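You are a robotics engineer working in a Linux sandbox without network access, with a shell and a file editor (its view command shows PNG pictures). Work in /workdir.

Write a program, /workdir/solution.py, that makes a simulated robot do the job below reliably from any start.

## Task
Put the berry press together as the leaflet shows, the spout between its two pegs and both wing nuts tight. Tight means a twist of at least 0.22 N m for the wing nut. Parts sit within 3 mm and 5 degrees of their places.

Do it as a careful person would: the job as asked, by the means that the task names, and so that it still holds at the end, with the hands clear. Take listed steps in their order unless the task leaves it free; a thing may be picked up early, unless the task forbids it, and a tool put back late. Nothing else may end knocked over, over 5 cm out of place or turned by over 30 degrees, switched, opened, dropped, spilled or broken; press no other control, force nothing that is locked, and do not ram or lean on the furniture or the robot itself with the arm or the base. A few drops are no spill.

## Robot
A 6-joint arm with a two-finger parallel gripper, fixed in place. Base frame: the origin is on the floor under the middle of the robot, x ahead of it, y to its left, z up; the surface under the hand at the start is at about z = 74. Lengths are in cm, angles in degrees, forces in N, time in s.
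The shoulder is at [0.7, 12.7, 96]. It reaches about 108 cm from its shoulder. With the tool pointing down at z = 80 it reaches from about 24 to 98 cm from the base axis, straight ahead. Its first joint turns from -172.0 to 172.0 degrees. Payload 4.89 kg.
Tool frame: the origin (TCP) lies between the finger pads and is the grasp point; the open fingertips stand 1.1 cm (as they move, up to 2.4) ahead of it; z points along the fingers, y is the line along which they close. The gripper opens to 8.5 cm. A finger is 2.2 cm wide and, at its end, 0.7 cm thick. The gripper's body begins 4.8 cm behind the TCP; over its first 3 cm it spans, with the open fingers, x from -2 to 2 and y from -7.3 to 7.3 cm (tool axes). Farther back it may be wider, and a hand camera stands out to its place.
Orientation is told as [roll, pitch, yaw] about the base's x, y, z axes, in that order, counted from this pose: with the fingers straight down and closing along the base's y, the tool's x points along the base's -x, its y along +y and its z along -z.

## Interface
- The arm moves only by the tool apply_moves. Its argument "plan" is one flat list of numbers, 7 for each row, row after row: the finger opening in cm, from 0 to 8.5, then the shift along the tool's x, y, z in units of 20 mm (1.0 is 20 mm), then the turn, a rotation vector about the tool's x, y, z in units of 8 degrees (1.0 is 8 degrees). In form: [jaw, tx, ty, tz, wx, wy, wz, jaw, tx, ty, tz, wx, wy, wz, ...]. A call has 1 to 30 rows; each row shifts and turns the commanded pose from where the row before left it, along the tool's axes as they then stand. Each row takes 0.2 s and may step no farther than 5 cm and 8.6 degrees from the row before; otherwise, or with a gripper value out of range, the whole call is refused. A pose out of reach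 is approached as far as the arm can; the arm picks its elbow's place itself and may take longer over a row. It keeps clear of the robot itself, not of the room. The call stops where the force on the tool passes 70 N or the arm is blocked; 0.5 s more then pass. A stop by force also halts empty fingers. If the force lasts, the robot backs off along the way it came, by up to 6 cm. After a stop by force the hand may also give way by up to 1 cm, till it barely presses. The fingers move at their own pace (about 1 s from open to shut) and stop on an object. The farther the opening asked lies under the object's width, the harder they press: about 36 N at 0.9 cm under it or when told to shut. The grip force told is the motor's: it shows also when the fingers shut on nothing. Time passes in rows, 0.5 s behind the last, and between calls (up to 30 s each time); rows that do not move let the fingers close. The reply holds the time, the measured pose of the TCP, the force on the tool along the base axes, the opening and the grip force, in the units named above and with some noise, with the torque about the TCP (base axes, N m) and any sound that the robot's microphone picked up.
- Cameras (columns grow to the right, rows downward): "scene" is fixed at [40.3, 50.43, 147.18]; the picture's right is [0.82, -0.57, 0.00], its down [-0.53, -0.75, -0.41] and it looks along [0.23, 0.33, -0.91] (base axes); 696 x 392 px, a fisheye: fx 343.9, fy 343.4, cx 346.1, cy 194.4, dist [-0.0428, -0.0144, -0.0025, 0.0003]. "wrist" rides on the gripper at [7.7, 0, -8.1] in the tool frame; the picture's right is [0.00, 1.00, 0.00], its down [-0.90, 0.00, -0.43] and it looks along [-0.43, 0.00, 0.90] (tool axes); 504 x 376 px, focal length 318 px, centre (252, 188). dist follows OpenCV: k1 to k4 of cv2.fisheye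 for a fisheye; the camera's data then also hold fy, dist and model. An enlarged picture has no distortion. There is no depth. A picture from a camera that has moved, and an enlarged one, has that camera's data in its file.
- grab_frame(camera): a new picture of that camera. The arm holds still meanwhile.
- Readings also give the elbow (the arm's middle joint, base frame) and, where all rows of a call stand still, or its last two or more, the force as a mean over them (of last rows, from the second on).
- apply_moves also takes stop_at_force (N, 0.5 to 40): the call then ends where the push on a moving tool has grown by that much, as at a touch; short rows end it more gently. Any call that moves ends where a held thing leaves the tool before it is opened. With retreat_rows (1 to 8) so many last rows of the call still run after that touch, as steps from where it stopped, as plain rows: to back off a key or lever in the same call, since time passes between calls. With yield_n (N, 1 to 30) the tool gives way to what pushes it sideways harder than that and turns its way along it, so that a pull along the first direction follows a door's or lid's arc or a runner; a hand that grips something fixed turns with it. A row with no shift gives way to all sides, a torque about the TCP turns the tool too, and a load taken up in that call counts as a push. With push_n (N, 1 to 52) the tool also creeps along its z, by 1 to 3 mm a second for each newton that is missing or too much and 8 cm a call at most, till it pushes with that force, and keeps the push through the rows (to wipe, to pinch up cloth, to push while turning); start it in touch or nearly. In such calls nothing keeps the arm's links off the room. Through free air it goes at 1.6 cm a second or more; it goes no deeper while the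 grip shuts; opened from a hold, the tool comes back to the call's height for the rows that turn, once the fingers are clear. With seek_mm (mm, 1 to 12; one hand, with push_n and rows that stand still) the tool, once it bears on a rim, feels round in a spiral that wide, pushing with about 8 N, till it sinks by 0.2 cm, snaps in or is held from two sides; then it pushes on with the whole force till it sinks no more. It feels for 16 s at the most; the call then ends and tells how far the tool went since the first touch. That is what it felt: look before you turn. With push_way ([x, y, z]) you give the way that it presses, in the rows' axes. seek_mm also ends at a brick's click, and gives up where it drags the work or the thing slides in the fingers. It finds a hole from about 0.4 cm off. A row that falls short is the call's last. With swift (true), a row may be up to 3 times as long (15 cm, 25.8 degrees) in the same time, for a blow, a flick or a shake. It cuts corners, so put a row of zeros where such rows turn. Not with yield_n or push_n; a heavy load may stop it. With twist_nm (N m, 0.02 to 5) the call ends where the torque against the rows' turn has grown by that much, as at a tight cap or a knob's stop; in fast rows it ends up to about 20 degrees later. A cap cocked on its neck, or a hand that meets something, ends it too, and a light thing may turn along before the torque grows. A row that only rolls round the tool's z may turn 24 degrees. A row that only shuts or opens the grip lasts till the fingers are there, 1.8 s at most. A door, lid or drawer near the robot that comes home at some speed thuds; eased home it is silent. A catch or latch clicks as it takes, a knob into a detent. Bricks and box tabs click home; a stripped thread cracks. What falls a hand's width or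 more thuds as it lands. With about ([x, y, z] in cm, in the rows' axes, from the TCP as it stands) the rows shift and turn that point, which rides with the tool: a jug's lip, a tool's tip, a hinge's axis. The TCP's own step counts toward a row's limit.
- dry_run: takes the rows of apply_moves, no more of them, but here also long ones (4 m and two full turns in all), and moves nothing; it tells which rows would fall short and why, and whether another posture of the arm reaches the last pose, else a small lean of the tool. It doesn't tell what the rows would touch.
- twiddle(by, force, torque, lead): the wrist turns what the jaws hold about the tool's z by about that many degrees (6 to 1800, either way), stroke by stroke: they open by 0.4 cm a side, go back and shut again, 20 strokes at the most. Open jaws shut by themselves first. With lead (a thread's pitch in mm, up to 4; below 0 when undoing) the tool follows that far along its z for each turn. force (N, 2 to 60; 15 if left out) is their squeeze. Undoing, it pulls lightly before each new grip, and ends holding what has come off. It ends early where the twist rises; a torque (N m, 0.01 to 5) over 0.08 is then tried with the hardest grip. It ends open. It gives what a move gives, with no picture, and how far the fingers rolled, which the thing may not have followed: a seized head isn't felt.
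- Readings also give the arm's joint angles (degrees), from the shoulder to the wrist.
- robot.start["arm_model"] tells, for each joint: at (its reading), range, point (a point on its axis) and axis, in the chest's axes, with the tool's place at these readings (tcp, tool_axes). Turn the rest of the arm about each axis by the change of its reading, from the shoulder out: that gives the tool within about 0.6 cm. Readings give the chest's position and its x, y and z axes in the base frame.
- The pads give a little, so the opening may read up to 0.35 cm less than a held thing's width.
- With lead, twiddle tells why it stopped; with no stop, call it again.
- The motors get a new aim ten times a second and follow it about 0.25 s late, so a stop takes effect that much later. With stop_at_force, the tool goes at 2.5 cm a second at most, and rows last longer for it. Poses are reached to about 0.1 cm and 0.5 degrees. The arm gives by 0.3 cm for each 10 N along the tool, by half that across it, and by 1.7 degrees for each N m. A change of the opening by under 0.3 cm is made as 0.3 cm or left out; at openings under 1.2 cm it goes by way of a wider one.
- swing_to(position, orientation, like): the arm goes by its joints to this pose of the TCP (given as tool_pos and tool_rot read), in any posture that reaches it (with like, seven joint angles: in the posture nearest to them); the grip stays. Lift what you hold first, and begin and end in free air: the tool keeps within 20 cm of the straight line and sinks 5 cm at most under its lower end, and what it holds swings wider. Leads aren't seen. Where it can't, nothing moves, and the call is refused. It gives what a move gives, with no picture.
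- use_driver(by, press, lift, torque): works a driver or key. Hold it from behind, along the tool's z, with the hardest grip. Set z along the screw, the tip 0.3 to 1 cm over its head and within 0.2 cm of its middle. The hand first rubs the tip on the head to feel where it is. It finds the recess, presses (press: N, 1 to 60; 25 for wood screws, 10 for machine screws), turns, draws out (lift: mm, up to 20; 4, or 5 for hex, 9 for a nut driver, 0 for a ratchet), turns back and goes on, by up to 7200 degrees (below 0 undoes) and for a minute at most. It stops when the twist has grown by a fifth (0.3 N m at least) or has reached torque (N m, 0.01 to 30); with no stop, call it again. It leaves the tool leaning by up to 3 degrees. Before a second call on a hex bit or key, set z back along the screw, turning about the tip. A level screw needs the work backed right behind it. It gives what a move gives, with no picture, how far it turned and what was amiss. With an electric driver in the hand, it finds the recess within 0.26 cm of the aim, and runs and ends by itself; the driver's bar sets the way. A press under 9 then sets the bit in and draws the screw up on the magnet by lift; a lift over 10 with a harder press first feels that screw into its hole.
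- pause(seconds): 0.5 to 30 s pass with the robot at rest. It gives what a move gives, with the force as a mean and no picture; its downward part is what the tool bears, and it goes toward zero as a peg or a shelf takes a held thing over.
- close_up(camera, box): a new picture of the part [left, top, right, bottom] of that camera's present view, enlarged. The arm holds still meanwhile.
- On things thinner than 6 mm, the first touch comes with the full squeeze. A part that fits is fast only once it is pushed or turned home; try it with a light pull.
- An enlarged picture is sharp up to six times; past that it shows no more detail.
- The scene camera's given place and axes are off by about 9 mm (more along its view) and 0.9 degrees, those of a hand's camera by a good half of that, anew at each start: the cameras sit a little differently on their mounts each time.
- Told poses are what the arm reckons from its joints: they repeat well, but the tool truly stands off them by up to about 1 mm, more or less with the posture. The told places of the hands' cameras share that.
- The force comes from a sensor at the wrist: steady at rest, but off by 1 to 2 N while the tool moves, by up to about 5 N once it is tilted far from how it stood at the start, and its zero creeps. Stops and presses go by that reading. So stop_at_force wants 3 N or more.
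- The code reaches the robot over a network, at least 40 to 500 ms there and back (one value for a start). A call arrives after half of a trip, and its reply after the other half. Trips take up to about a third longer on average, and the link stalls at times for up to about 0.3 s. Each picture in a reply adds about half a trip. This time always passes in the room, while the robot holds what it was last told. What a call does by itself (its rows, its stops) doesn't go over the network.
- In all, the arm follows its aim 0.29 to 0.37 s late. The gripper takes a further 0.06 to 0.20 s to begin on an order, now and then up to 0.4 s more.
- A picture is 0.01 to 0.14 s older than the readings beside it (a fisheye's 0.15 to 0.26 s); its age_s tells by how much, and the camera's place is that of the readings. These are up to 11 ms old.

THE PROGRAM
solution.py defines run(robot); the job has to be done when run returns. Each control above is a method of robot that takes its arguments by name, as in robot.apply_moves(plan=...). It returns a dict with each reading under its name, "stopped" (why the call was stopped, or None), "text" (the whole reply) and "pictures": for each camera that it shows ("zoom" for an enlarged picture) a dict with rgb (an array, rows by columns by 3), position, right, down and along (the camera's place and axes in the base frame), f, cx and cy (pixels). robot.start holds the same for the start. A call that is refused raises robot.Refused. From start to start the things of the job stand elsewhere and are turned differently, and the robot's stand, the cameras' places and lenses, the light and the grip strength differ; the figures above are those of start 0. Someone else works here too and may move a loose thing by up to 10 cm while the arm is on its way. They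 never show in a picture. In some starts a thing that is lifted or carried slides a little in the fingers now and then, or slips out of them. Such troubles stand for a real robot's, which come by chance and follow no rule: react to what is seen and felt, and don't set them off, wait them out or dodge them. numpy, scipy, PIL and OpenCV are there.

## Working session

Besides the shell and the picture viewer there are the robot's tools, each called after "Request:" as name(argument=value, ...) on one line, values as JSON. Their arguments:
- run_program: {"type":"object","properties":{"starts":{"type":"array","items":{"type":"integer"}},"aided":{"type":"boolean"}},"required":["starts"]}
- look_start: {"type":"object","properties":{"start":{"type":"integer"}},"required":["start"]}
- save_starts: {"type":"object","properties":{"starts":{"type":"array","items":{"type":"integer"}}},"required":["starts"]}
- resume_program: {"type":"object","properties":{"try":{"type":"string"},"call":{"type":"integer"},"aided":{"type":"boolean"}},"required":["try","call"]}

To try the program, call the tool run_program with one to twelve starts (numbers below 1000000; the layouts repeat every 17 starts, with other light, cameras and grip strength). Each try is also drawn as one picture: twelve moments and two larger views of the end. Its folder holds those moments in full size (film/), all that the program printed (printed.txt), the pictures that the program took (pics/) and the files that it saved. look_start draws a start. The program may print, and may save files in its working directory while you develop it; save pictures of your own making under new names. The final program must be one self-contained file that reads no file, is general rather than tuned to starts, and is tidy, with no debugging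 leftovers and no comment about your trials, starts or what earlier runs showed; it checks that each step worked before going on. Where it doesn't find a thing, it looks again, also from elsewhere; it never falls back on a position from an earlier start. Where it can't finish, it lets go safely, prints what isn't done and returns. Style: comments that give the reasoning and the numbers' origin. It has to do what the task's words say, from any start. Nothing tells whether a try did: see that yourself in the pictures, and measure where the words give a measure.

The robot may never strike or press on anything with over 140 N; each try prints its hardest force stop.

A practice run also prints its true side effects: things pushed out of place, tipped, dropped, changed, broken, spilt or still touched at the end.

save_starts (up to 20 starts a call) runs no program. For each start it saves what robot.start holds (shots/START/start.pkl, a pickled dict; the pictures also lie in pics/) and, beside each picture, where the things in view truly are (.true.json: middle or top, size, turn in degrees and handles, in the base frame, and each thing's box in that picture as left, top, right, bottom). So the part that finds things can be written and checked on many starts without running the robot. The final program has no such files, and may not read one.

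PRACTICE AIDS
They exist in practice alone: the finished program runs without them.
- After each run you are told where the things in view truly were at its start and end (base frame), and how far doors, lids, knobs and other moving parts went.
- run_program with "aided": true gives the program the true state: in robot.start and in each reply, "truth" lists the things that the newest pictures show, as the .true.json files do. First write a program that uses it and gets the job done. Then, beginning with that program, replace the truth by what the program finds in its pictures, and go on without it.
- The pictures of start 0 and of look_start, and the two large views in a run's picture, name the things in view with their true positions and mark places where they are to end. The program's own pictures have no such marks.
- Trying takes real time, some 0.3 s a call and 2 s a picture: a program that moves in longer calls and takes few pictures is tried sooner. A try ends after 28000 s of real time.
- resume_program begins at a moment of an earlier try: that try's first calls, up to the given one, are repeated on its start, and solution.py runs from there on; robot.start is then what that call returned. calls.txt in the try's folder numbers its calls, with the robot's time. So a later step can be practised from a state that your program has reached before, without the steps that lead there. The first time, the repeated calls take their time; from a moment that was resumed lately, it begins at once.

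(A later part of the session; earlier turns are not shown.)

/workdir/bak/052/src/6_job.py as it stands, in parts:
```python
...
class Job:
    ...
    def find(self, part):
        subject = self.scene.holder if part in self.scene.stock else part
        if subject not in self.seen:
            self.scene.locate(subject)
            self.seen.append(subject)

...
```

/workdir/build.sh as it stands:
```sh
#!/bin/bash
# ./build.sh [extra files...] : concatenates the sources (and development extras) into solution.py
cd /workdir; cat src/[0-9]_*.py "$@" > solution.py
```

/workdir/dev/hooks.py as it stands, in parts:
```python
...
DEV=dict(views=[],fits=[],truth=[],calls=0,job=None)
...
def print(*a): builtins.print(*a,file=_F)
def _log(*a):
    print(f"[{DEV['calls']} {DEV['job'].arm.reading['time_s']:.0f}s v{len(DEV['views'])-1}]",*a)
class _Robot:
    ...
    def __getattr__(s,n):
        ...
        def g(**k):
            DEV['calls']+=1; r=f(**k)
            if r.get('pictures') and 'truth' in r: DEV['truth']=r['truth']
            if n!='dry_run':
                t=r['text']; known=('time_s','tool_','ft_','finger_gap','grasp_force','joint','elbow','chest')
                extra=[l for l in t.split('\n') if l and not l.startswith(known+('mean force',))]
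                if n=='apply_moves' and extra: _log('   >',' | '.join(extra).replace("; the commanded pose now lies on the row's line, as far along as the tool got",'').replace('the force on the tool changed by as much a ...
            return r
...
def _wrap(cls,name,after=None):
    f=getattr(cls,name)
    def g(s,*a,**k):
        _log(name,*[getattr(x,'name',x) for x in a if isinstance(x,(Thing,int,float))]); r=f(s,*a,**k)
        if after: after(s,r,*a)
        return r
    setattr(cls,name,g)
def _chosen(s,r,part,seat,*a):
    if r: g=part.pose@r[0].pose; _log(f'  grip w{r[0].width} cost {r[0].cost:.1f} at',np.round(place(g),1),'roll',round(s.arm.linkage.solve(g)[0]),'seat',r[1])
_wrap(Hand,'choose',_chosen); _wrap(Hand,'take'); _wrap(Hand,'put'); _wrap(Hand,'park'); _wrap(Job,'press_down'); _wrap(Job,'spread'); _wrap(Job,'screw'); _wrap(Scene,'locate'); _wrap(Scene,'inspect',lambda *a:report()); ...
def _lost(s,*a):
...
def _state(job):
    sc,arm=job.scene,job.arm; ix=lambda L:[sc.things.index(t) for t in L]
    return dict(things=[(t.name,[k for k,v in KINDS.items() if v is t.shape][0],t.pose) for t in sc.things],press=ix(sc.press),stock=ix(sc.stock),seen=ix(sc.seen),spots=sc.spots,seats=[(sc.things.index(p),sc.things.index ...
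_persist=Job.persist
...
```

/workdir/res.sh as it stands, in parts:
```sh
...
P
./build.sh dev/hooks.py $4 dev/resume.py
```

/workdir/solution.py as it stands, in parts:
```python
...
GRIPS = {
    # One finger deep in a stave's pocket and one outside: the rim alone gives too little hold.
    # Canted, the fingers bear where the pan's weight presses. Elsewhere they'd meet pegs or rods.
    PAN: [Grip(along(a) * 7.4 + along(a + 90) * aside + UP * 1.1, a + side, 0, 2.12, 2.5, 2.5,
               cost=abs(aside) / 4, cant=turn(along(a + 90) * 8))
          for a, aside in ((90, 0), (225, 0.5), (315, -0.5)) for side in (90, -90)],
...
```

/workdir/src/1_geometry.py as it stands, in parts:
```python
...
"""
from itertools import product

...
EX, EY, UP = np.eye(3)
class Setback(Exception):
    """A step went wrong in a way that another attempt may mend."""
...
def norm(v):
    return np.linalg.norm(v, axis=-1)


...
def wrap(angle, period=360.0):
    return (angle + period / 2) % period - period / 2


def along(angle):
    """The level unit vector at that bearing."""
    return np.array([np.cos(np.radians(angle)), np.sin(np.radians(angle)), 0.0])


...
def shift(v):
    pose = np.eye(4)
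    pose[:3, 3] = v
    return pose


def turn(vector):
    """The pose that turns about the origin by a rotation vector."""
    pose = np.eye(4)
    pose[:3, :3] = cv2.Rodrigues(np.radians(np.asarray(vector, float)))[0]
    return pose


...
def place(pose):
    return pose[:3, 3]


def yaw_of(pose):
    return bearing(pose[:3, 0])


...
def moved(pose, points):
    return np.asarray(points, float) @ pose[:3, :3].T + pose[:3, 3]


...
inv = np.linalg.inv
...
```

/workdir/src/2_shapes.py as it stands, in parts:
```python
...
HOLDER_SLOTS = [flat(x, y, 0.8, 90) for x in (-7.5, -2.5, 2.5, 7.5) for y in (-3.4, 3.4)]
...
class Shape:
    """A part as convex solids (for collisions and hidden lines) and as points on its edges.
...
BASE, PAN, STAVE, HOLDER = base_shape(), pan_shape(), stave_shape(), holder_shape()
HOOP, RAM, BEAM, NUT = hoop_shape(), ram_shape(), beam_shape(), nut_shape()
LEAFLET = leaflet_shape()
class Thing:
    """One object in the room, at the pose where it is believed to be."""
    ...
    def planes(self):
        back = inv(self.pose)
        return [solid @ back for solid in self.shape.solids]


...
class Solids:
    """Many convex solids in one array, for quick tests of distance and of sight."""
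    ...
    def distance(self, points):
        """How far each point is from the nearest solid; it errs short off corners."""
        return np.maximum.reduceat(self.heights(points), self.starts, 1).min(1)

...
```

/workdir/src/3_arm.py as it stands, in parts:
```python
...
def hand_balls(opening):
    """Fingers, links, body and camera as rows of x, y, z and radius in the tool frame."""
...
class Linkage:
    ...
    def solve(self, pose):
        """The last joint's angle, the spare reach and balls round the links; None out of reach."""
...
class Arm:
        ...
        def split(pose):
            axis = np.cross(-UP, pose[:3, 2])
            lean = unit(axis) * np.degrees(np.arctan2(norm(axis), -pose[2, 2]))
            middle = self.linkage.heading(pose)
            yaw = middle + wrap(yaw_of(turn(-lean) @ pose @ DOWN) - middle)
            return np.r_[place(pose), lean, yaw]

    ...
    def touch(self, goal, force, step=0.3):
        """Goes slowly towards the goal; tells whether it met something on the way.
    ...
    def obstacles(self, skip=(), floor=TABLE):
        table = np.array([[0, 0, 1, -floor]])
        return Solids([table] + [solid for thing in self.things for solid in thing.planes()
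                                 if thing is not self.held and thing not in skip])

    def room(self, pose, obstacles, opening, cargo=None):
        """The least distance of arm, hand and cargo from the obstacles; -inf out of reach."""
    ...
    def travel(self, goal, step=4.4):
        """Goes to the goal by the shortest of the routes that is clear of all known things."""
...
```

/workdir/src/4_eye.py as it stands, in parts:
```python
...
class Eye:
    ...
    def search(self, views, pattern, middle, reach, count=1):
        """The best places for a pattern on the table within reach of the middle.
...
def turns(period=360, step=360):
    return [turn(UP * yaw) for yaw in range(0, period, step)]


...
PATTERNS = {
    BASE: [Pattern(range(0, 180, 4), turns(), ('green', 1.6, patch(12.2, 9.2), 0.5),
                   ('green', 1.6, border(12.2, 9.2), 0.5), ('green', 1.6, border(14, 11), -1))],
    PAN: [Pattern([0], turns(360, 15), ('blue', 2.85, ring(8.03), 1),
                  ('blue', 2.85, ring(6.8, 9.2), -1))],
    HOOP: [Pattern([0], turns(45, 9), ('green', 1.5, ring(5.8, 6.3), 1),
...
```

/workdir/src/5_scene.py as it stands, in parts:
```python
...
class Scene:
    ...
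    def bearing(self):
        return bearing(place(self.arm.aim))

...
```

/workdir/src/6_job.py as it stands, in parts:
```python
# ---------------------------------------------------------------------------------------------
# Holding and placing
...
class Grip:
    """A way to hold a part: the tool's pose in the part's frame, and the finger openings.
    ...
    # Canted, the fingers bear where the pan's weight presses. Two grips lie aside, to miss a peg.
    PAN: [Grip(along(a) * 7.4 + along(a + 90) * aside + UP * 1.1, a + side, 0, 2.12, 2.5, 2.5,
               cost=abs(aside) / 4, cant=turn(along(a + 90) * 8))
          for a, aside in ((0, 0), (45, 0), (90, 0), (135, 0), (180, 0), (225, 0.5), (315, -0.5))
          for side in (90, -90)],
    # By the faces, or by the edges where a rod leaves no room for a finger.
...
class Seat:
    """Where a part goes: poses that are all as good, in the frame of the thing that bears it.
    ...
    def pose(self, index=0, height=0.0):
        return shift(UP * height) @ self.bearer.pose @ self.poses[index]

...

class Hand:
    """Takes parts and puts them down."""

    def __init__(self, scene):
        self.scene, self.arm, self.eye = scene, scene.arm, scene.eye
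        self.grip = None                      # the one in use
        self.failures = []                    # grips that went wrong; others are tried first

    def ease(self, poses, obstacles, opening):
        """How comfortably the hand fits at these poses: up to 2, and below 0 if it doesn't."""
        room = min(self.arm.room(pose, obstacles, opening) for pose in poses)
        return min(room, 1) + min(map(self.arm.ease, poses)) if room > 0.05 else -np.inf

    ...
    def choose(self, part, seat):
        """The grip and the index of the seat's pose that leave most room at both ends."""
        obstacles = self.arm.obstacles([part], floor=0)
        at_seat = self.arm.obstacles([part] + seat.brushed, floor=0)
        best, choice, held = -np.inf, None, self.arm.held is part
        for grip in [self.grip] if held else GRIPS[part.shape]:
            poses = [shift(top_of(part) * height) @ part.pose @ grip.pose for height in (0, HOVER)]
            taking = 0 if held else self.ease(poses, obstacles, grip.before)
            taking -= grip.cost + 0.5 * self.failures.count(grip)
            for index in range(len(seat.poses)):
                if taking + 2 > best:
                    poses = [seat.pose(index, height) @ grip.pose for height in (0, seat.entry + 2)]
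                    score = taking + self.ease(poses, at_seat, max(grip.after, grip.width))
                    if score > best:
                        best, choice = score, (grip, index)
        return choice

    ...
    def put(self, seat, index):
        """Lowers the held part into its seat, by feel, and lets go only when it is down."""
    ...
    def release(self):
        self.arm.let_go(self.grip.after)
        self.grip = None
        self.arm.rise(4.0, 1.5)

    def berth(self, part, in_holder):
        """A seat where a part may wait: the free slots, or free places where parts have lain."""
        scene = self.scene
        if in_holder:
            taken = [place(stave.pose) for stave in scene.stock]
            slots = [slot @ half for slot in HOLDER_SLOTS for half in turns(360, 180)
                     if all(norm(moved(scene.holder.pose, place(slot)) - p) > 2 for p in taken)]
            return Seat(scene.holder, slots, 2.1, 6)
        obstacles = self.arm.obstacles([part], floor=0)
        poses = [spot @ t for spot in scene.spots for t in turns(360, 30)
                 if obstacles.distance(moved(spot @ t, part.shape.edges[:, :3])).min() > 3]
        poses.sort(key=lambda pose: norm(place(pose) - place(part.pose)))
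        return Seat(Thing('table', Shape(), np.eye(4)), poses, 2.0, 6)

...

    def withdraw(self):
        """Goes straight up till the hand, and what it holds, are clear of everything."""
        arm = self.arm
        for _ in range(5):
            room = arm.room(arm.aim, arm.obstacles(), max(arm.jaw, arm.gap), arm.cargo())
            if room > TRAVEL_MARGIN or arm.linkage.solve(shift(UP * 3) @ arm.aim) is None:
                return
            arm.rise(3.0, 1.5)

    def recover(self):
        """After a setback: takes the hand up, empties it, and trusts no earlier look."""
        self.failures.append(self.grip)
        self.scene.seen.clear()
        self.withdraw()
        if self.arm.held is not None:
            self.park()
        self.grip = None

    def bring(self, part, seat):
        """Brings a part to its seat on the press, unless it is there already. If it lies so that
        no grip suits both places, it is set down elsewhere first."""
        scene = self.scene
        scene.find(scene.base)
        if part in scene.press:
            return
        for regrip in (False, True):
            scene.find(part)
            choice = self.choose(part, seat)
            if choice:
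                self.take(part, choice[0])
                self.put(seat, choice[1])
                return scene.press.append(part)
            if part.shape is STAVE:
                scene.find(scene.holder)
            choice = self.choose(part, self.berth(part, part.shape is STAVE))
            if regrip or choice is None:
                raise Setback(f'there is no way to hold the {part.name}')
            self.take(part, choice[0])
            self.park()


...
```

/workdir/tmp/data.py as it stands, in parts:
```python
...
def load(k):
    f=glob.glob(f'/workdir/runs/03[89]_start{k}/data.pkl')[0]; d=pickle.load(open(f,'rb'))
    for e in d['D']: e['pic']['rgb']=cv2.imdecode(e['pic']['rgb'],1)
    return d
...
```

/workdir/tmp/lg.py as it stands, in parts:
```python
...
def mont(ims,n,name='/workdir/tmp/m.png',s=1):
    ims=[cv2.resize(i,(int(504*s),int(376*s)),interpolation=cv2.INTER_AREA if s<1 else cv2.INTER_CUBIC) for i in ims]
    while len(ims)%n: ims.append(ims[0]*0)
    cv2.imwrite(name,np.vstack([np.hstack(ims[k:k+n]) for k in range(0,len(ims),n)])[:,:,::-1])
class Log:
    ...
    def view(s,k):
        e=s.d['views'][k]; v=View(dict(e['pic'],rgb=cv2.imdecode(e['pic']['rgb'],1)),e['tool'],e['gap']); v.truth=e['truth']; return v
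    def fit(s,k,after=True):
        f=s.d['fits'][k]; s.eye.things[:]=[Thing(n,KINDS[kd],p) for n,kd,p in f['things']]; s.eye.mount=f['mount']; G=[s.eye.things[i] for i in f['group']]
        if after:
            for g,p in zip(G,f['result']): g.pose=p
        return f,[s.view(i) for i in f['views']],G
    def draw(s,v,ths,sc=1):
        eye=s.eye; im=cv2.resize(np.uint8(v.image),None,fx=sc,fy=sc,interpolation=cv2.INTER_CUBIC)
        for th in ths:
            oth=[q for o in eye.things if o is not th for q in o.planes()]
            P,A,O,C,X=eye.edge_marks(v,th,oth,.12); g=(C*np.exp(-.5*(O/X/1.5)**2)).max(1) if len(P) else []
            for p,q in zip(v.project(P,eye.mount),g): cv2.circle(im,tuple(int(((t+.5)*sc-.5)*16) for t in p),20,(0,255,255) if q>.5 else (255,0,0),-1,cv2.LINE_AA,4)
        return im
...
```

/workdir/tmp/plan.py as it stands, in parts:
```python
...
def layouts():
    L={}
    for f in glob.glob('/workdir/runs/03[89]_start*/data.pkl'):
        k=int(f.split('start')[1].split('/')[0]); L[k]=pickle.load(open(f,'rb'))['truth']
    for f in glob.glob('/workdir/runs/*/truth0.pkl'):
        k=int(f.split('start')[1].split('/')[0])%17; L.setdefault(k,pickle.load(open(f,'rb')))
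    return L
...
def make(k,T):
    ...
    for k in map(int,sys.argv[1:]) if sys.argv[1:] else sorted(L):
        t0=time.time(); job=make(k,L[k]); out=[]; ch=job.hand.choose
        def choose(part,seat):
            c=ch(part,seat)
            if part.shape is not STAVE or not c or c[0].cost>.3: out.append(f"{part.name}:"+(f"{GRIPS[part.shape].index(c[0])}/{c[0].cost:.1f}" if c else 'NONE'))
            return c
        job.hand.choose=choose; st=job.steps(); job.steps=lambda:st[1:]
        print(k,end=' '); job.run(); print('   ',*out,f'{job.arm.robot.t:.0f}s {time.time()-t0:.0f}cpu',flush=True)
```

```bash
cd /workdir && cat > tmp/t_pan.py <<'E'
exec(open('/workdir/tmp/plan.py').read().split("if __name__")[0])
L=layouts()
for k in sorted(L):
    job=make(k,L[k]); pan=job.one(PAN); arm=job.arm; B=job.scene.base
    print(k,'pan',place(pan.pose)[:2],'r %.0f'%norm(place(pan.pose)[:2]-[.7,12.7]),'yaw-bearing %.0f'%wrap(yaw_of(pan.pose)-bearing(place(pan.pose))),'base r %.0f'%norm(place(B.pose)[:2]), 'yaw-b %.0f'%wrap(yaw_of(B.pose)-bearing(place(B.pose))))
    ob=arm.obstacles([pan],floor=0); o=[]
    for g in GRIPS[PAN]:
        P=pan.pose@g.pose; s=arm.linkage.solve(shift(UP*6)@P); s0=arm.linkage.solve(P); Q=B.pose@shift(UP*2.6)@g.pose; s2=arm.linkage.solve(Q)
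        o.append(('--' if s is None or s0 is None else '%.0f,%.0f'%(s[0],s0[1]))+'|'+('--' if s2 is None else '%.0f,%.1f'%(s2[0],arm.room(Q,ob,2.5))))
    if k in (9,14,3): print('   ',*o)
print(arm.linkage.root,vars(arm.linkage))
E
python3 tmp/t_pan.py
```

```text
0 pan [74.6 21.4] r 74 yaw-bearing -59 base r 71 yaw-b -79
1 pan [ 57.9 -51. ] r 86 yaw-bearing -50 base r 66 yaw-b -64
3 pan [90.1 35.3] r 92 yaw-bearing -41 base r 76 yaw-b -80
    --|-27,-4.0 --|153,-4.0 --|-67,-0.8 --|113,-0.4 --|-106,0.9 --|74,0.9 --|-146,-0.4 --|34,-0.8 128,9|170,-4.0 -52,9|-10,-4.0 78,12|121,-0.7 -102,12|-59,0.6 --|18,0.6 --|-162,-0.7
4 pan [ 54.4 -61.4] r 91 yaw-bearing -44 base r 71 yaw-b -57
5 pan [69.  21.1] r 69 yaw-bearing -62 base r 65 yaw-b -83
6 pan [77.2  9.1] r 77 yaw-bearing -52 base r 69 yaw-b -70
9 pan [ 83.7 -59.6] r 110 yaw-bearing -149 base r 80 yaw-b -69
    44,4|-40,-4.0 -136,4|140,-4.0 --|-80,-0.8 --|100,-0.4 --|-119,0.9 --|61,0.9 --|-160,-0.4 --|20,-0.8 --|155,-4.0 --|-25,-4.0 --|104,-0.7 --|-76,0.6 94,5|3,0.6 -86,5|-177,-inf
10 pan [87.8  8.1] r 87 yaw-bearing -43 base r 71 yaw-b -66
12 pan [ 80.7 -38.6] r 95 yaw-bearing -67 base r 66 yaw-b -78
13 pan [86.7 13. ] r 86 yaw-bearing -58 base r 75 yaw-b -68
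14 pan [97.  28.8] r 98 yaw-bearing -60 base r 78 yaw-b -73
    --|-34,-4.0 --|146,-4.0 --|-74,-0.8 --|106,-0.4 --|-112,0.9 --|68,0.9 --|-153,-0.4 --|27,-0.8 148,2|162,-4.0 -32,2|-18,-4.0 98,8|112,-0.7 -82,8|-68,0.6 --|10,0.6 --|-170,-0.7
15 pan [71.8 19.4] r 71 yaw-bearing -60 base r 61 yaw-b -77
[ 6.  0. 96.] {'root': array([ 6.,  0., 96.]), 'upper_side': np.float64(13.799595000000002), 'fore_side': np.float64(0.696302), 'wrist_side': np.float64(13.397960000000005), 'upper': np.float64(42.496027700887076), 'fore': np.float64(39.20461019211615), 'wrist': np.float64(9.993276000000005), 'hand': np.float64(24.203177)}
```

```bash
cd /workdir && cat > tmp/t_pan.py <<'E'
exec(open('/workdir/tmp/plan.py').read().split("if __name__")[0])
L=layouts()
for k,gi in ((9,12),(14,11),(14,10)):
    job=make(k,L[k]); pan=job.one(PAN); arm=job.arm; B=job.scene.base; g=GRIPS[PAN][gi]
    for nm,P in (('take',pan.pose@g.pose),('hover',shift(UP*6)@pan.pose@g.pose),('seat',B.pose@shift(UP*2.6)@g.pose),('seat+',B.pose@shift(UP*6.2)@g.pose)):
        sol=arm.linkage.solve(P); h=hand_balls(2.5); balls=np.vstack([sol[2],np.c_[moved(P,h[:,:3]),h[:,3]]])
        o=[]
        for t in job.scene.things:
            d=Solids(t.planes()).distance(balls[:,:3])-balls[:,3]
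            if d.min()<2 and t is not pan: o.append((t.name,round(d.min(),1),int(d.argmin()),balls[d.argmin()]))
        print(k,gi,nm,o,(balls[:,2]-balls[:,3]).min())
E
python3 tmp/t_pan.py
```

```text
9 12 take [('base', np.float64(-0.3), 20, array([ 69.7, -43.9, 100.1,   6.8]))] 74.87970612200225
9 12 hover [] 80.87970612200225
9 12 seat [('base', np.float64(0.6), 40, array([ 68.3, -35.1,  77.8,   0.3]))] 77.47970612200224
9 12 seat+ [('base', np.float64(1.2), 60, array([ 70.3, -37.6,  95.6,   2.5]))] 81.07970612200225
14 11 take [('base', np.float64(-2.3), 20, array([ 76.2,  26.2, 100.1,   6.8]))] 74.87970612200225
14 11 hover [] 80.87970612200225
14 11 seat [('base', np.float64(0.6), 24, array([60.3, 36.4, 77.8,  0.3]))] 77.47970612200224
14 11 seat+ [('base', np.float64(1.2), 60, array([59.9, 39.6, 95.6,  2.5]))] 81.07970612200225
14 10 take [('base', np.float64(-2.3), 20, array([ 76.2,  26.2, 100.1,   6.8]))] 74.87970612200225
14 10 hover [] 80.87970612200225
14 10 seat [('base', np.float64(-0.7), 36, array([61.1, 43. , 88.6,  1.1]))] 77.47970612200224
14 10 seat+ [('base', np.float64(-0.7), 36, array([61.1, 43. , 92.2,  1.1]))] 81.07970612200225
```

```bash
cd /workdir && python3 - <<'E'
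p='src/6_job.py'; s=open(p).read()
s=s.replace('''    PAN: [Grip(along(a) * 7.4 + along(a + 90) * aside + UP * 1.1, a + side, 0, 2.12, 2.5, 2.5,
               cost=abs(aside) / 4, cant=turn(along(a + 90) * 8))
          for a, aside in ((0, 0), (45, 0), (90, 0), (135, 0), (180, 0), (225, 0.5), (315, -0.5))
          for side in (90, -90)],''','''    PAN: [Grip(along(a) * 7.4 + along(a + 90) * aside + UP * 1.1, a + side, lean, 2.12, 2.5, 2.5,
               cost=abs(aside) / 4 + abs(lean) / 8, cant=turn(along(a + 90) * 8))
          for a, aside in ((0, 0), (45, 0), (90, 0), (135, 0), (180, 0), (225, 0.5), (315, -0.5))
          for side in (90, -90) for lean in (0, 8, -8, 16, -16)],''')
open(p,'w').write(s)
E
python3 tmp/plan.py 9 14 3 12 2>&1 | cut -c1-220; python3 - <<'E'
exec(open('/workdir/tmp/plan.py').read().split("if __name__")[0])
import json
for k in (2,7,8,11,16):
    T={}
    for f in glob.glob(f'/workdir/shots/{k}/pics/*.true.json'):
        for t in json.load(open(f)): T[t['name'],tuple(t['centre'])]=t
    print(k,[(n.split()[-1],c[:2],t['yaw']) for (n,c),t in T.items() if 'stave' != n.split()[-1]])
E
```

```text
9 Setback: there is no way to hold the pan.
Setback: there is no way to hold the pan.
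Setback: there is no way to hold the pan.
Setback: there is no way to hold the pan.
Setback: there is no way to hold the pan.
Setback: there is no way to hold the pan.
Not done: put the pan on, stand the staves in, put the hoop on, put the ram in, put the beam on, run the wing nuts on, tighten the wing nuts, look it over.
    pan:NONE pan:0/0.0 pan:0/0.0 pan:NONE pan:0/0.0 pan:NONE pan:0/0.0 pan:0/0.0 pan:NONE pan:0/0.0 pan:NONE pan:0/0.0 pan:0/0.0 pan:NONE pan:0/0.0 pan:NONE pan:0/0.0 pan:0/0.0 pan:NONE pan:0/0.0 pan:NONE pan:0/0.0 pan:0
14 The press is together and both wing nuts are tight.
    pan:61/1.4 stave:6/0.8 stave:6/0.8 hoop:8/0.5 ram:7/0.0 beam:3/0.5 nut:24/0.0 nut:13/1.9 490s 8cpu
3 The press is together and both wing nuts are tight.
    pan:55/0.1 stave:6/0.8 stave:6/0.8 hoop:17/0.5 ram:8/0.5 beam:2/0.0 nut:4/0.5 nut:26/1.0 482s 7cpu
12 The press is together and both wing nuts are tight.
    pan:60/0.1 stave:6/0.8 stave:6/0.8 hoop:0/0.5 ram:2/0.0 beam:2/0.0 nut:3/0.0 nut:3/0.0 467s 8cpuTraceback (most recent call last):
  File "<stdin>", line 6, in <module>
TypeError: string indices must be integers, not 'str'
```

```bash
cd /workdir && python3 - <<'E'
p='src/6_job.py'; s=open(p).read()
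a=s.index('    def berth(self'); b=s.index('    def withdraw(self')
s=s[:a]+'''    def free_slots(self):
        holder, taken = self.scene.holder, [place(stave.pose) for stave in self.scene.stock]
        slots = [slot @ half for slot in HOLDER_SLOTS for half in turns(360, 180)
                 if all(norm(place(holder.pose @ slot) - other) > 2 for other in taken)]
        return Seat(holder, slots, 2.1, 6)

    def free_spots(self, part):
        """The places where parts have lain that are free for this one, nearest first."""
        obstacles = self.arm.obstacles([part], floor=0)
        poses = [spot @ t for spot in self.scene.spots for t in turns(360, 30)
                 if obstacles.distance(moved(spot @ t, part.shape.edges[:, :3])).min() > 2]
        poses.sort(key=lambda pose: norm(place(pose) - place(part.pose)))
        return Seat(Thing('table', Shape(), np.eye(4)), poses, 2.0, 6)

    def park(self, spots):
        """Sets the held part down upright: a stave in the holder if it can, else on a spot."""
        arm, part = self.arm, self.arm.held
        if part.shape is STAVE and (choice := self.choose(part, slots := self.free_slots())):
            try:
                self.put(slots, choice.index)
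                return self.scene.stock.insert(0, part)
            except Setback:
                if arm.held is None:
                    raise
                self.withdraw()
        choice = self.choose(part, spots)
        if choice is None:
            raise Setback(f'there is no free place for the {part.name}')
        arm.travel(spots.pose(choice.index, 4.0) @ inv(arm.hold), 3.0)
        arm.touch(spots.pose(choice.index, -0.5) @ inv(arm.hold), spots.force)
        self.release()

    def make_handy(self, part, seat):
        """Sets a part that lies awkwardly where it can be taken on to its seat with ease."""
        spots, lying, scores = self.free_spots(part), part.pose, []
        for part.pose in spots.poses:
            choice = self.choose(part, seat)
            scores.append(choice.score if choice else -np.inf)
        part.pose = lying
        spots.poses = [pose for pose, score in zip(spots.poses, scores) if score > max(scores) - 1]
        choice = self.choose(part, self.free_slots() if part.shape is STAVE else spots)
        if choice is None:
            raise Setback(f'there is no way to hold the {part.name}')
        self.take(part, choice.grip)
        self.park(spots)

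'''+s[b:]
s=s.replace("            self.park()\n        self.grip = None","            self.park(self.free_spots(self.arm.held))\n        self.grip = None")
a=s.index('    def bring(self'); b=s.index('# ------',a)
s=s[:a]+'''    def bring(self, part, seat):
        """Brings a part to its seat on the press, unless it is there already."""
        scene = self.scene
        scene.find(scene.base)
        if part in scene.press:
            return
        if part.shape is STAVE:
            scene.find(scene.holder)
        scene.find(part)
        if self.choose(part, seat) is None:
            self.make_handy(part, seat)
            scene.find(part)
        choice = self.choose(part, seat)
        if choice is None:
            raise Setback(f'there is no way to bring the {part.name} to its place')
        self.take(part, choice.grip)
        self.put(seat, choice.index)
        scene.press.append(part)


'''+s[b:]
s=s.replace('''        best, choice, held = -np.inf, None, self.arm.held is part''','''        best, held = Choice(-np.inf, None, None), self.arm.held is part''')
s=s.replace('''                if taking + 2 > best:''','''                if taking + 2 > best.score:''')
s=s.replace('''                    if score > best:
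                        best, choice = score, (grip, index)
        return choice''','''                    if score > best.score:
                        best = Choice(score, grip, index)
        return best if best.grip else None''')
s=s.replace('''class Hand:''','''Choice = namedtuple('Choice', 'score grip index')


class Hand:''')
open(p,'w').write(s)
p='src/1_geometry.py'; s=open(p).read()
s=s.replace("from itertools import product","from collections import namedtuple\nfrom itertools import product")
open(p,'w').write(s)
p='dev/hooks.py'; s=open(p).read()
s=s.replace('''    if r: g=part.pose@r[0].pose; _log(f'  grip w{r[0].width} cost {r[0].cost:.1f} at',np.round(place(g),1),'roll',round(s.arm.linkage.solve(g)[0]),'seat',r[1])''','''    g=part.pose@seat.pose; _log(f'  grip {GRIPS[part.shape].index(seat)} w{seat.width} cost {seat.cost:.1f} at',np.round(place(g),1))''')
s=s.replace("_wrap(Hand,'choose',_chosen); _wrap(Hand,'take');","_wrap(Hand,'take',_chosen); _wrap(Hand,'make_handy');")
# save the first truth of everything
s=s.replace("            if r.get('pictures') and 'truth' in r: DEV['truth']=r['truth']\n","""            if r.get('pictures') and 'truth' in r:
                DEV['truth']=r['truth']
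                if DEV.get('step')==0:
                    T=DEV.setdefault('t0',[]); T+=[t for t in r['truth'] if not any(u['name']==t['name'] and norm(np.subtract(u['centre'],t['centre']))<1 for u in T)]; pickle.dump(T,open('truth0.pkl','wb'))
""")
open(p,'w').write(s)
p='tmp/plan.py'; s=open(p).read()
s=s.replace('''ch=job.hand.choose
        def choose(part,seat):
            c=ch(part,seat)
            if part.shape is not STAVE or not c or c[0].cost>.3: out.append(f"{part.name}:"+(f"{GRIPS[part.shape].index(c[0])}/{c[0].cost:.1f}" if c else 'NONE'))
            return c
        job.hand.choose=choose;''','''tk=job.hand.take
        def take(part,g):
            if part.shape is not STAVE or g.cost>.8: out.append(f"{part.name}:{GRIPS[part.shape].index(g)}/{g.cost:.1f}")
            return tk(part,g)
        job.hand.take=take;''')
open(p,'w').write(s)
E
python3 tmp/plan.py 9 14 2>&1 | cut -c1-220; echo "DEV['last']=12" > dev/short.py; ./build.sh dev/hooks.py
```

```text
9 The press is together and both wing nuts are tight.
    pan:62/1.4 pan:60/0.1 hoop:8/0.5 ram:2/0.0 beam:2/0.0 nut:3/0.0 nut:14/1.9 501s 9cpu
14 The press is together and both wing nuts are tight.
    pan:61/1.4 hoop:8/0.5 ram:7/0.0 beam:3/0.5 nut:24/0.0 nut:13/1.9 490s 7cpu
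```

```bash
cd /workdir && ./build.sh dev/hooks.py && python3 -c "
import ast;ast.parse(open('solution.py').read());print('ok')" && mkdir -p bak/053 && cp src/*.py dev/hooks.py bak/053/ && ls runs | tail -3
```

```text
ok
050_start1
051_start1
052_start1
```

Request:
run_program(starts=[9,7,8,11], aided=true)

```text
start 9: the program ran to its end; ended at 141 s after 96 calls; force stops 0; side effects: none; picture: runs/053_start9/film.png
truly, at the start (base frame, cm): juice pan middle [83.8, -57.8, 75.4], turned 176.0 degrees; press stave middle [57.9, 6.4, 80.3], turned 8.0 degrees; press stave middle [58.5, 1.5, 80.3], turned 8.0 degrees; press stave middle [59.2, -3.5, 80.3], turned 8.0 degrees; press stave middle [59.9, -8.4, 80.3], turned 8.0 degrees; press stave middle [64.6, 7.3, 80.3], turned 8.0 degrees; press stave middle [65.3, 2.4, 80.3], turned 8.0 degrees; press stave middle [65.9, -2.6, 80.3], turned 8.0 degrees; press stave middle [66.6, -7.6, 80.3], turned 8.0 degrees; basket hoop middle [95.7, -2.6, 75.1], turned -160.0 degrees; press ram middle [79.9, 18.1, 80.0], turned -123.0 degrees; press beam middle [54.1, -63.9, 75.1], turned -109.0 degrees; wing nut middle [64.2, -64.8, 75.2], turned -141.0 degrees; wing nut middle [74.4, -76.3, 75.2], turned 177.0 degrees
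truly, at the end (base frame, cm): juice pan middle [83.8, -57.8, 75.4], turned 176.0 degrees; press stave middle [57.9, 6.4, 80.3], turned 8.0 degrees; press stave middle [58.5, 1.5, 80.3], turned 8.0 degrees; press stave middle [59.2, -3.5, 80.3], turned 8.0 degrees; press stave middle [59.9, -8.4, 80.3], turned 8.0 degrees; press stave middle [64.6, 7.3, 80.3], turned 8.0 degrees; press stave middle [65.3, 2.4, 80.3], turned 8.0 degrees; press stave middle [65.9, -2.6, 80.3], turned 8.0 degrees; press stave middle [66.6, -7.6, 80.3], turned 8.0 degrees; basket hoop middle [95.7, -2.6, 75.1], turned -160.0 degrees; press ram middle [79.9, 18.1, 80.0], turned -123.0 degrees; press beam middle [54.1, -63.9, 75.1], turned -109.0 degrees; wing nut middle [64.2, -64.8, 75.2], turned -141.0 degrees; wing nut middle [74.4, -76.3, 75.2], turned 177.0 degrees; berry press base middle [74.5, -28.5, 84.8], turned -90.0 degrees
CRASH                                                             ^^^^^^^
AttributeError: 'Job' object has no attribute 'eye'

start 7: the program ran to its end; ended at 170 s after 97 calls; force stops 0; side effects: none; picture: runs/053_start7/film.png
truly, at the start (base frame, cm): juice pan middle [72.6, 18.5, 75.4], turned -41.0 degrees; press stave middle [20.6, 48.7, 80.3], turned 47.0 degrees; press stave middle [24.2, 45.3, 80.3], turned 47.0 degrees; press stave middle [27.9, 41.8, 80.3], turned 47.0 degrees; press stave middle [31.5, 38.4, 80.3], turned 47.0 degrees; press stave middle [25.3, 53.7, 80.3], turned 47.0 degrees; press stave middle [28.9, 50.2, 80.3], turned 47.0 degrees; press stave middle [32.6, 46.8, 80.3], turned 47.0 degrees; press stave middle [36.2, 43.3, 80.3], turned 47.0 degrees; basket hoop middle [46.7, 61.0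, 75.1], turned 97.0 degrees; press ram middle [36.8, 78.5, 80.0], turned 151.0 degrees; press beam middle [82.3, 10.2, 75.1], turned 46.0 degrees; wing nut middle [73.5, -7.8, 75.2], turned -164.0 degrees; wing nut middle [98.9, 13.0, 75.2], turned 37.0 degrees
truly, at the end (base frame, cm): juice pan middle [72.6, 18.5, 75.4], turned -41.0 degrees; press stave middle [20.6, 48.7, 80.3], turned 47.0 degrees; press stave middle [24.2, 45.3, 80.3], turned 47.0 degrees; press stave middle [27.9, 41.8, 80.3], turned 47.0 degrees; press stave middle [31.5, 38.4, 80.3], turned 47.0 degrees; press stave middle [25.3, 53.7, 80.3], turned 47.0 degrees; press stave middle [28.9, 50.2, 80.3], turned 47.0 degrees; press stave middle [32.6, 46.8, 80.3], turned 47.0 degrees; press stave middle [36.2, 43.3, 80.3], turned 47.0 degrees; basket hoop middle [46.7, 61.0, 75.1], turned 97.0 degrees; press ram middle [36.8, 78.5, 80.0], turned 151.0 degrees; press beam middle [82.3, 10.2, 75.1], turned 46.0 degrees; wing nut middle [98.9, 13.0, 75.2], turned 37.0 degrees; berry press base middle [55.1, 36.1, 84.8], turned -45.0 degrees
CRASH                                                             ^^^^^^^
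AttributeError: 'Job' object has no attribute 'eye'

start 8: the program ran to its end; ended at 142 s after 96 calls; force stops 0; side effects: none; picture: runs/053_start8/film.png
truly, at the start (base frame, cm): juice pan middle [82.7, 24.1, 75.4], turned -46.0 degrees; press stave middle [36.8, 57.0, 80.3], turned 36.0 degrees; press stave middle [39.8, 52.9, 80.3], turned 36.0 degrees; press stave middle [42.7, 48.9, 80.3], turned 36.0 degrees; press stave middle [45.6, 44.8, 80.3], turned 36.0 degrees; press stave middle [42.4, 60.9, 80.3], turned 36.0 degrees; press stave middle [45.3, 56.9, 80.3], turned 36.0 degrees; press stave middle [48.2, 52.8, 80.3], turned 36.0 degrees; press stave middle [51.1, 48.8, 80.3], turned 36.0 degrees; basket hoop middle [58.0, 67.7, 75.1], turned -101.0 degrees; press ram middle [27.7, 69.9, 80.0], turned -103.0 degrees; press beam middle [94.6, 14.8, 75.1], turned 42.0 degrees; wing nut middle [75.8, -10.8, 75.2], turned 96.0 degrees; wing nut middle [103.0, 13.6, 75.2], turned -78.0 degrees; berry press base middle [65.8, 39.6, 84.8], turned -45.0 degrees
truly, at the end (base frame, cm): juice pan middle [82.7, 24.1, 75.4], turned -46.0 degrees; press stave middle [36.8, 57.0, 80.3], turned 36.0 degrees; press stave middle [39.8, 52.9, 80.3], turned 36.0 degrees; press stave middle [42.7, 48.9, 80.3], turned 36.0 degrees; press stave middle [45.6, 44.8, 80.3], turned 36.0 degrees; press stave middle [42.4, 60.9, 80.3], turned 36.0 degrees; press stave middle [45.3, 56.9, 80.3], turned 36.0 degrees; press stave middle [48.2, 52.8, 80.3], turned 36.0 degrees; press stave middle [51.1, 48.8, 80.3], turned 36.0 degrees; basket hoop middle [58.0, 67.7, 75.1], turned -101.0 degrees; press ram middle [27.7, 69.9, 80.0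], turned -103.0 degrees; press beam middle [94.6, 14.8, 75.1], turned 42.0 degrees; wing nut middle [75.8, -10.8, 75.2], turned 96.0 degrees; wing nut middle [103.0, 13.6, 75.2], turned -78.0 degrees; berry press base middle [65.8, 39.6, 84.8], turned -45.0 degrees
CRASH                                                             ^^^^^^^
AttributeError: 'Job' object has no attribute 'eye'

start 11: the program ran to its end; ended at 98 s after 59 calls; force stops 0; side effects: none; picture: runs/053_start11/film.png
truly, at the start (base frame, cm): juice pan middle [87.4, 19.4, 75.4], turned 135.0 degrees; press stave middle [37.6, 55.6, 80.3], turned 29.0 degrees; press stave middle [40.0, 51.2, 80.3], turned 29.0 degrees; press stave middle [42.4, 46.8, 80.3], turned 29.0 degrees; press stave middle [44.8, 42.4, 80.3], turned 29.0 degrees; press stave middle [43.6, 58.9, 80.3], turned 29.0 degrees; press stave middle [46.0, 54.5, 80.3], turned 29.0 degrees; press stave middle [48.3, 50.1, 80.3], turned 29.0 degrees; press stave middle [50.7, 45.7, 80.3], turned 29.0 degrees; basket hoop middle [62.5, 63.2, 75.1], turned 65.0 degrees; press ram middle [48.0, 74.9, 80.0], turned -149.0 degrees; press beam middle [93.2, 6.0, 75.1], turned 47.0 degrees; wing nut middle [83.8, -14.1, 75.2], turned -61.0 degrees; wing nut middle [94.8, -5.6, 75.2], turned -44.0 degrees
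truly, at the end (base frame, cm): juice pan middle [87.4, 19.4, 75.4], turned 135.0 degrees; press stave middle [37.6, 55.6, 80.3], turned 29.0 degrees; press stave middle [40.0, 51.2, 80.3], turned 29.0 degrees; press stave middle [42.4, 46.8, 80.3], turned 29.0 degrees; press stave middle [44.8, 42.4, 80.3], turned 29.0 degrees; press stave middle [43.6, 58.9, 80.3], turned 29.0 degrees; press stave middle [46.0, 54.5, 80.3], turned 29.0 degrees; press stave middle [48.3, 50.1, 80.3], turned 29.0 degrees; press stave middle [50.7, 45.7, 80.3], turned 29.0 degrees; basket hoop middle [62.5, 63.2, 75.1], turned 65.0 degrees; press ram middle [48.0, 74.9, 80.0], turned -149.0 degrees; press beam middle [93.2, 6.0, 75.1], turned 47.0 degrees; wing nut middle [83.8, -14.1, 75.2], turned -61.0 degrees; wing nut middle [94.8, -5.6, 75.2], turned -44.0 degrees; berry press base middle [65.8, 32.5, 84.8], turned -45.0 degrees
CRASH                                                             ^^^^^^^
AttributeError: 'Job' object has no attribute 'eye'
```

```bash
cd /workdir && sed -i 's/job\.eye\./job.scene.eye./g' dev/hooks.py && for k in 9 7 8 11; do echo "--- $k"; grep -v TRUE runs/053_start$k/dev.txt | head -14 | cut -c1-170; done
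```

```text
--- 9
[0 0s v-1] ==== STEP 0 discover
[76 97s v23] calibrate
[94 129s v29]   base err(-0.08,-0.07,0.00 w-0.1 t0.0/0) [ 0.27 -0.61 -0.75] [-0.2   0.24 -0.32]
[94 129s v29]   fit0 pan 0.68 by [-0.24  0.78  0.  ] [  0.    0.  175.2] err(-0.14,-0.08,0.02 w-0.8 t0.0/0)
[94 129s v29]   fit1 stave holder+ 0.81 by [-0.76  0.51  0.  ] [0.  0.  1.5] 
[94 129s v29]   fit2 hoop 0.85 by [-0.49  0.54  0.  ] [ 0.   0.  19.5] err(-0.04,-0.11,0.05 w-0.5 t0.0/0)
[94 129s v29]   fit3 ram 0.70 by [-0.67  0.45  0.  ] [0. 0. 0.] err(-0.07,-0.15,0.00 w-0.0 t0.0/0)
[94 129s v29]   fit4 beam 0.88 by [0.15 0.96 0.  ] [0.  0.  1.5] err(-0.10,0.04,0.00 w-0.5 t0.0/0)
[94 129s v29]   fit5 wing nut 0.63 by [0.14 0.48 0.  ] [0.  0.  2.8] err(-0.16,0.03,0.02 w-0.2 t0.0/0)
[94 129s v29]   fit6 wing nut 0.66 by [0.21 0.54 0.  ] [ 0.   0.  -2.7] err(-0.14,0.04,0.02 w0.3 t0.0/0)
[94 129s v29]   fit7 leaflet 0.77 by [-1.1   0.69  0.  ] [0.  0.  0.7] 
[94 129s v29] ==== STEP 1 fit_pan
CRASH ~~~~~~~~~^^^^^^^^^^^^^^^
  File "solution.py", line 1776, in persist
--- 7
[0 0s v-1] ==== STEP 0 discover
[76 113s v23] calibrate
[95 157s v29]   base err(-0.18,-0.13,0.00 w0.9 t0.0/0) [ 0.03 -0.09 -0.09] [ 0.21 -0.09  0.24]
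[95 157s v29]   fit0 pan 0.55 by [-0.74 -0.27  0.  ] [  0.    0.  -40.7] err(-0.56,-0.08,0.02 w0.3 t0.0/0)
[95 157s v29]   fit1 stave holder+ 0.68 by [-0.22 -0.37  0.  ] [0.  0.  1.4] 
[95 157s v29]   fit2 hoop 0.42 by [ 0.23 -0.63  0.  ] [0.  0.  7.6] err(-0.02,-0.13,0.05 w0.6 t0.0/0)
[95 157s v29]   fit3 ram 0.40 by [ 0.08 -0.71  0.  ] [ 0.  0. -0.] err(-0.32,-0.11,0.00 w0.0 t0.0/0)
[95 157s v29]   fit4 beam 0.43 by [-0.82 -0.64  0.  ] [ 0.   0.  -1.3] err(-0.37,0.25,0.00 w0.7 t0.0/0)
[95 157s v29]   fit5 wing nut 0.50 by [-0.17 -0.34  0.  ] [0.  0.  7.1] err(-0.17,0.51,0.02 w-5.9 t0.0/0)
[95 157s v29]   fit6 wing nut 0.48 by [-1.   -0.23  0.  ] [ 0.   0.  15.7] err(-0.45,0.07,0.02 w-0.3 t0.0/0)
[95 157s v29]   fit7 leaflet 0.52 by [-0.17  0.1   0.  ] [ 0.   0.  -1.5] 
[95 157s v29] ==== STEP 1 fit_pan
CRASH ~~~~~~~~~^^^^^^^^^^^^^^^
  File "solution.py", line 1776, in persist
--- 8
[0 0s v-1] ==== STEP 0 discover
[76 94s v23] calibrate
[94 130s v29]   base err(-0.02,-0.06,0.00 w0.4 t0.0/0) [-0.07  0.25  0.24] [ 0.3  -0.54 -0.63]
[94 130s v29]   fit0 pan 0.62 by [ 0.3  -0.56  0.  ] [  0.    0.  -45.6] err(0.07,0.08,0.02 w0.4 t0.0/0)
[94 130s v29]   fit1 stave holder+ 0.65 by [ 0.3  -0.56  0.  ] [ 0.   0.  -2.4] 
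[94 130s v29]   fit2 hoop 0.64 by [ 0.32 -0.42  0.  ] [ 0.   0.  34.3] err(-0.03,0.03,0.05 w0.3 t0.0/0)
[94 130s v29]   fit3 ram 0.67 by [ 0.42 -0.41  0.  ] [ 0.  0. -0.] err(0.02,0.04,0.00 w-0.0 t0.0/0)
[94 130s v29]   fit4 beam 0.69 by [-0.11 -0.46  0.  ] [ 0.   0.  -0.1] err(0.11,0.14,0.00 w-0.1 t0.0/0)
[94 130s v29]   fit5 wing nut 0.60 by [-0.31 -0.79  0.  ] [ 0.   0.  81.9] err(0.14,0.16,0.02 w3.9 t0.0/0)
[94 130s v29]   fit6 wing nut 0.54 by [ 0.12 -0.6   0.  ] [0.  0.  1.2] err(0.12,-0.10,0.02 w1.2 t0.0/0)
[94 130s v29]   fit7 leaflet 0.62 by [-0.15 -0.3   0.  ] [ 0.   0.  -2.5] 
[94 130s v29] ==== STEP 1 fit_pan
CRASH ~~~~~~~~~^^^^^^^^^^^^^^^
  File "solution.py", line 1776, in persist
--- 11
[0 0s v-1] ==== STEP 0 discover
[38 48s v11] calibrate
[57 88s v17]   base err(-0.05,0.01,0.00 w0.3 t0.0/0) [-0.37 -0.49  0.09] [0.2  0.18 0.29]
[57 88s v17]   fit0 pan 0.68 by [-0.89 -0.5   0.  ] [  0.    0.  134.1] err(-0.09,0.00,0.02 w-0.9 t0.0/0)
[57 88s v17]   fit1 stave holder+ 0.73 by [-0.53 -0.59  0.  ] [ 0.   0.  -1.2] 
[57 88s v17]   fit2 hoop 0.82 by [-0.42 -0.91  0.  ] [ 0.  0. 20.] err(-0.02,0.19,0.05 w-0.0 t0.0/0)
[57 88s v17]   fit3 ram 0.67 by [-0.37 -0.9   0.  ] [0. 0. 0.] err(-0.07,0.15,0.00 w0.0 t0.0/0)
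[57 88s v17]   fit4 beam 0.79 by [-1.19 -0.26  0.  ] [ 0.   0.  -1.1] err(-0.00,0.09,0.00 w-0.1 t0.0/0)
[57 88s v17]   fit5 wing nut 0.68 by [-0.96 -0.09  0.  ] [  0.    0.  161.8] err(-0.01,0.11,0.02 w1.8 t0.0/0)
[57 88s v17]   fit6 wing nut 0.63 by [-0.63 -0.23  0.  ] [0.  0.  0.6] err(0.12,0.07,0.02 w1.6 t0.0/0)
[57 88s v17]   fit7 leaflet 0.72 by [-0.5  -0.48  0.  ] [ 0.   0.  -0.9] 
[57 88s v17] ==== STEP 1 fit_pan
CRASH ~~~~~~~~~^^^^^^^^^^^^^^^
  File "solution.py", line 1776, in persist
```

```bash
cd /workdir && cat > tmp/t_d.py <<'E'
exec(open('/workdir/tmp/lg.py').read().split("if __name__")[0])
for k in (9,7,8,11):
    L=Log(f'053_start{k}'); V=[L.view(i) for i in range(12)]
    print(k,[(n,[round(float(s),2) for s,p in L.eye.search(V,PATTERNS[S][0],[35,0],95,c+1)]) for n,S,c in [('base', BASE, 1), ('pan', PAN, 1), ('holder', HOLDER, 1),('hoop', HOOP, 1), ('ram', RAM, 1), ('beam', BEAM, 1), ('nut', NUT, 2),('leaflet', LEAFLET, 1)]])
L=Log('053_start7'); f,V,G=L.fit(0); B=[t for t in L.eye.things if t.shape is BASE]
mont([L.draw(L.view(i),B,1) for i in range(24,30)],3)
E
python3 tmp/t_d.py
```

```text
9 [('base', [0.81, 0.2]), ('pan', [0.12, 0.04]), ('holder', [0.75, 0.34]), ('hoop', [0.81, 0.16]), ('ram', [0.83, 0.41]), ('beam', [0.84, 0.45]), ('nut', [0.56, 0.46, 0.18]), ('leaflet', [0.6, 0.35])]
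7 [('base', [0.82, 0.22]), ('pan', [0.25, 0.04]), ('holder', [0.74, 0.35]), ('hoop', [0.8, 0.16]), ('ram', [0.83, 0.45]), ('beam', [0.88, 0.49]), ('nut', [0.49, 0.36, 0.19]), ('leaflet', [0.82, 0.5])]
8 [('base', [0.83, 0.21]), ('pan', [0.22, 0.04]), ('holder', [0.63, 0.33]), ('hoop', [0.78, 0.19]), ('ram', [0.69, 0.43]), ('beam', [0.92, 0.43]), ('nut', [0.61, 0.48, 0.19]), ('leaflet', [0.66, 0.4])]
11 [('base', [0.85, 0.21]), ('pan', [0.37, 0.04]), ('holder', [0.72, 0.42]), ('hoop', [0.81, 0.15]), ('ram', [0.84, 0.43]), ('beam', [0.85, 0.52]), ('nut', [0.62, 0.55, 0.2]), ('leaflet', [0.82, 0.4])]
```

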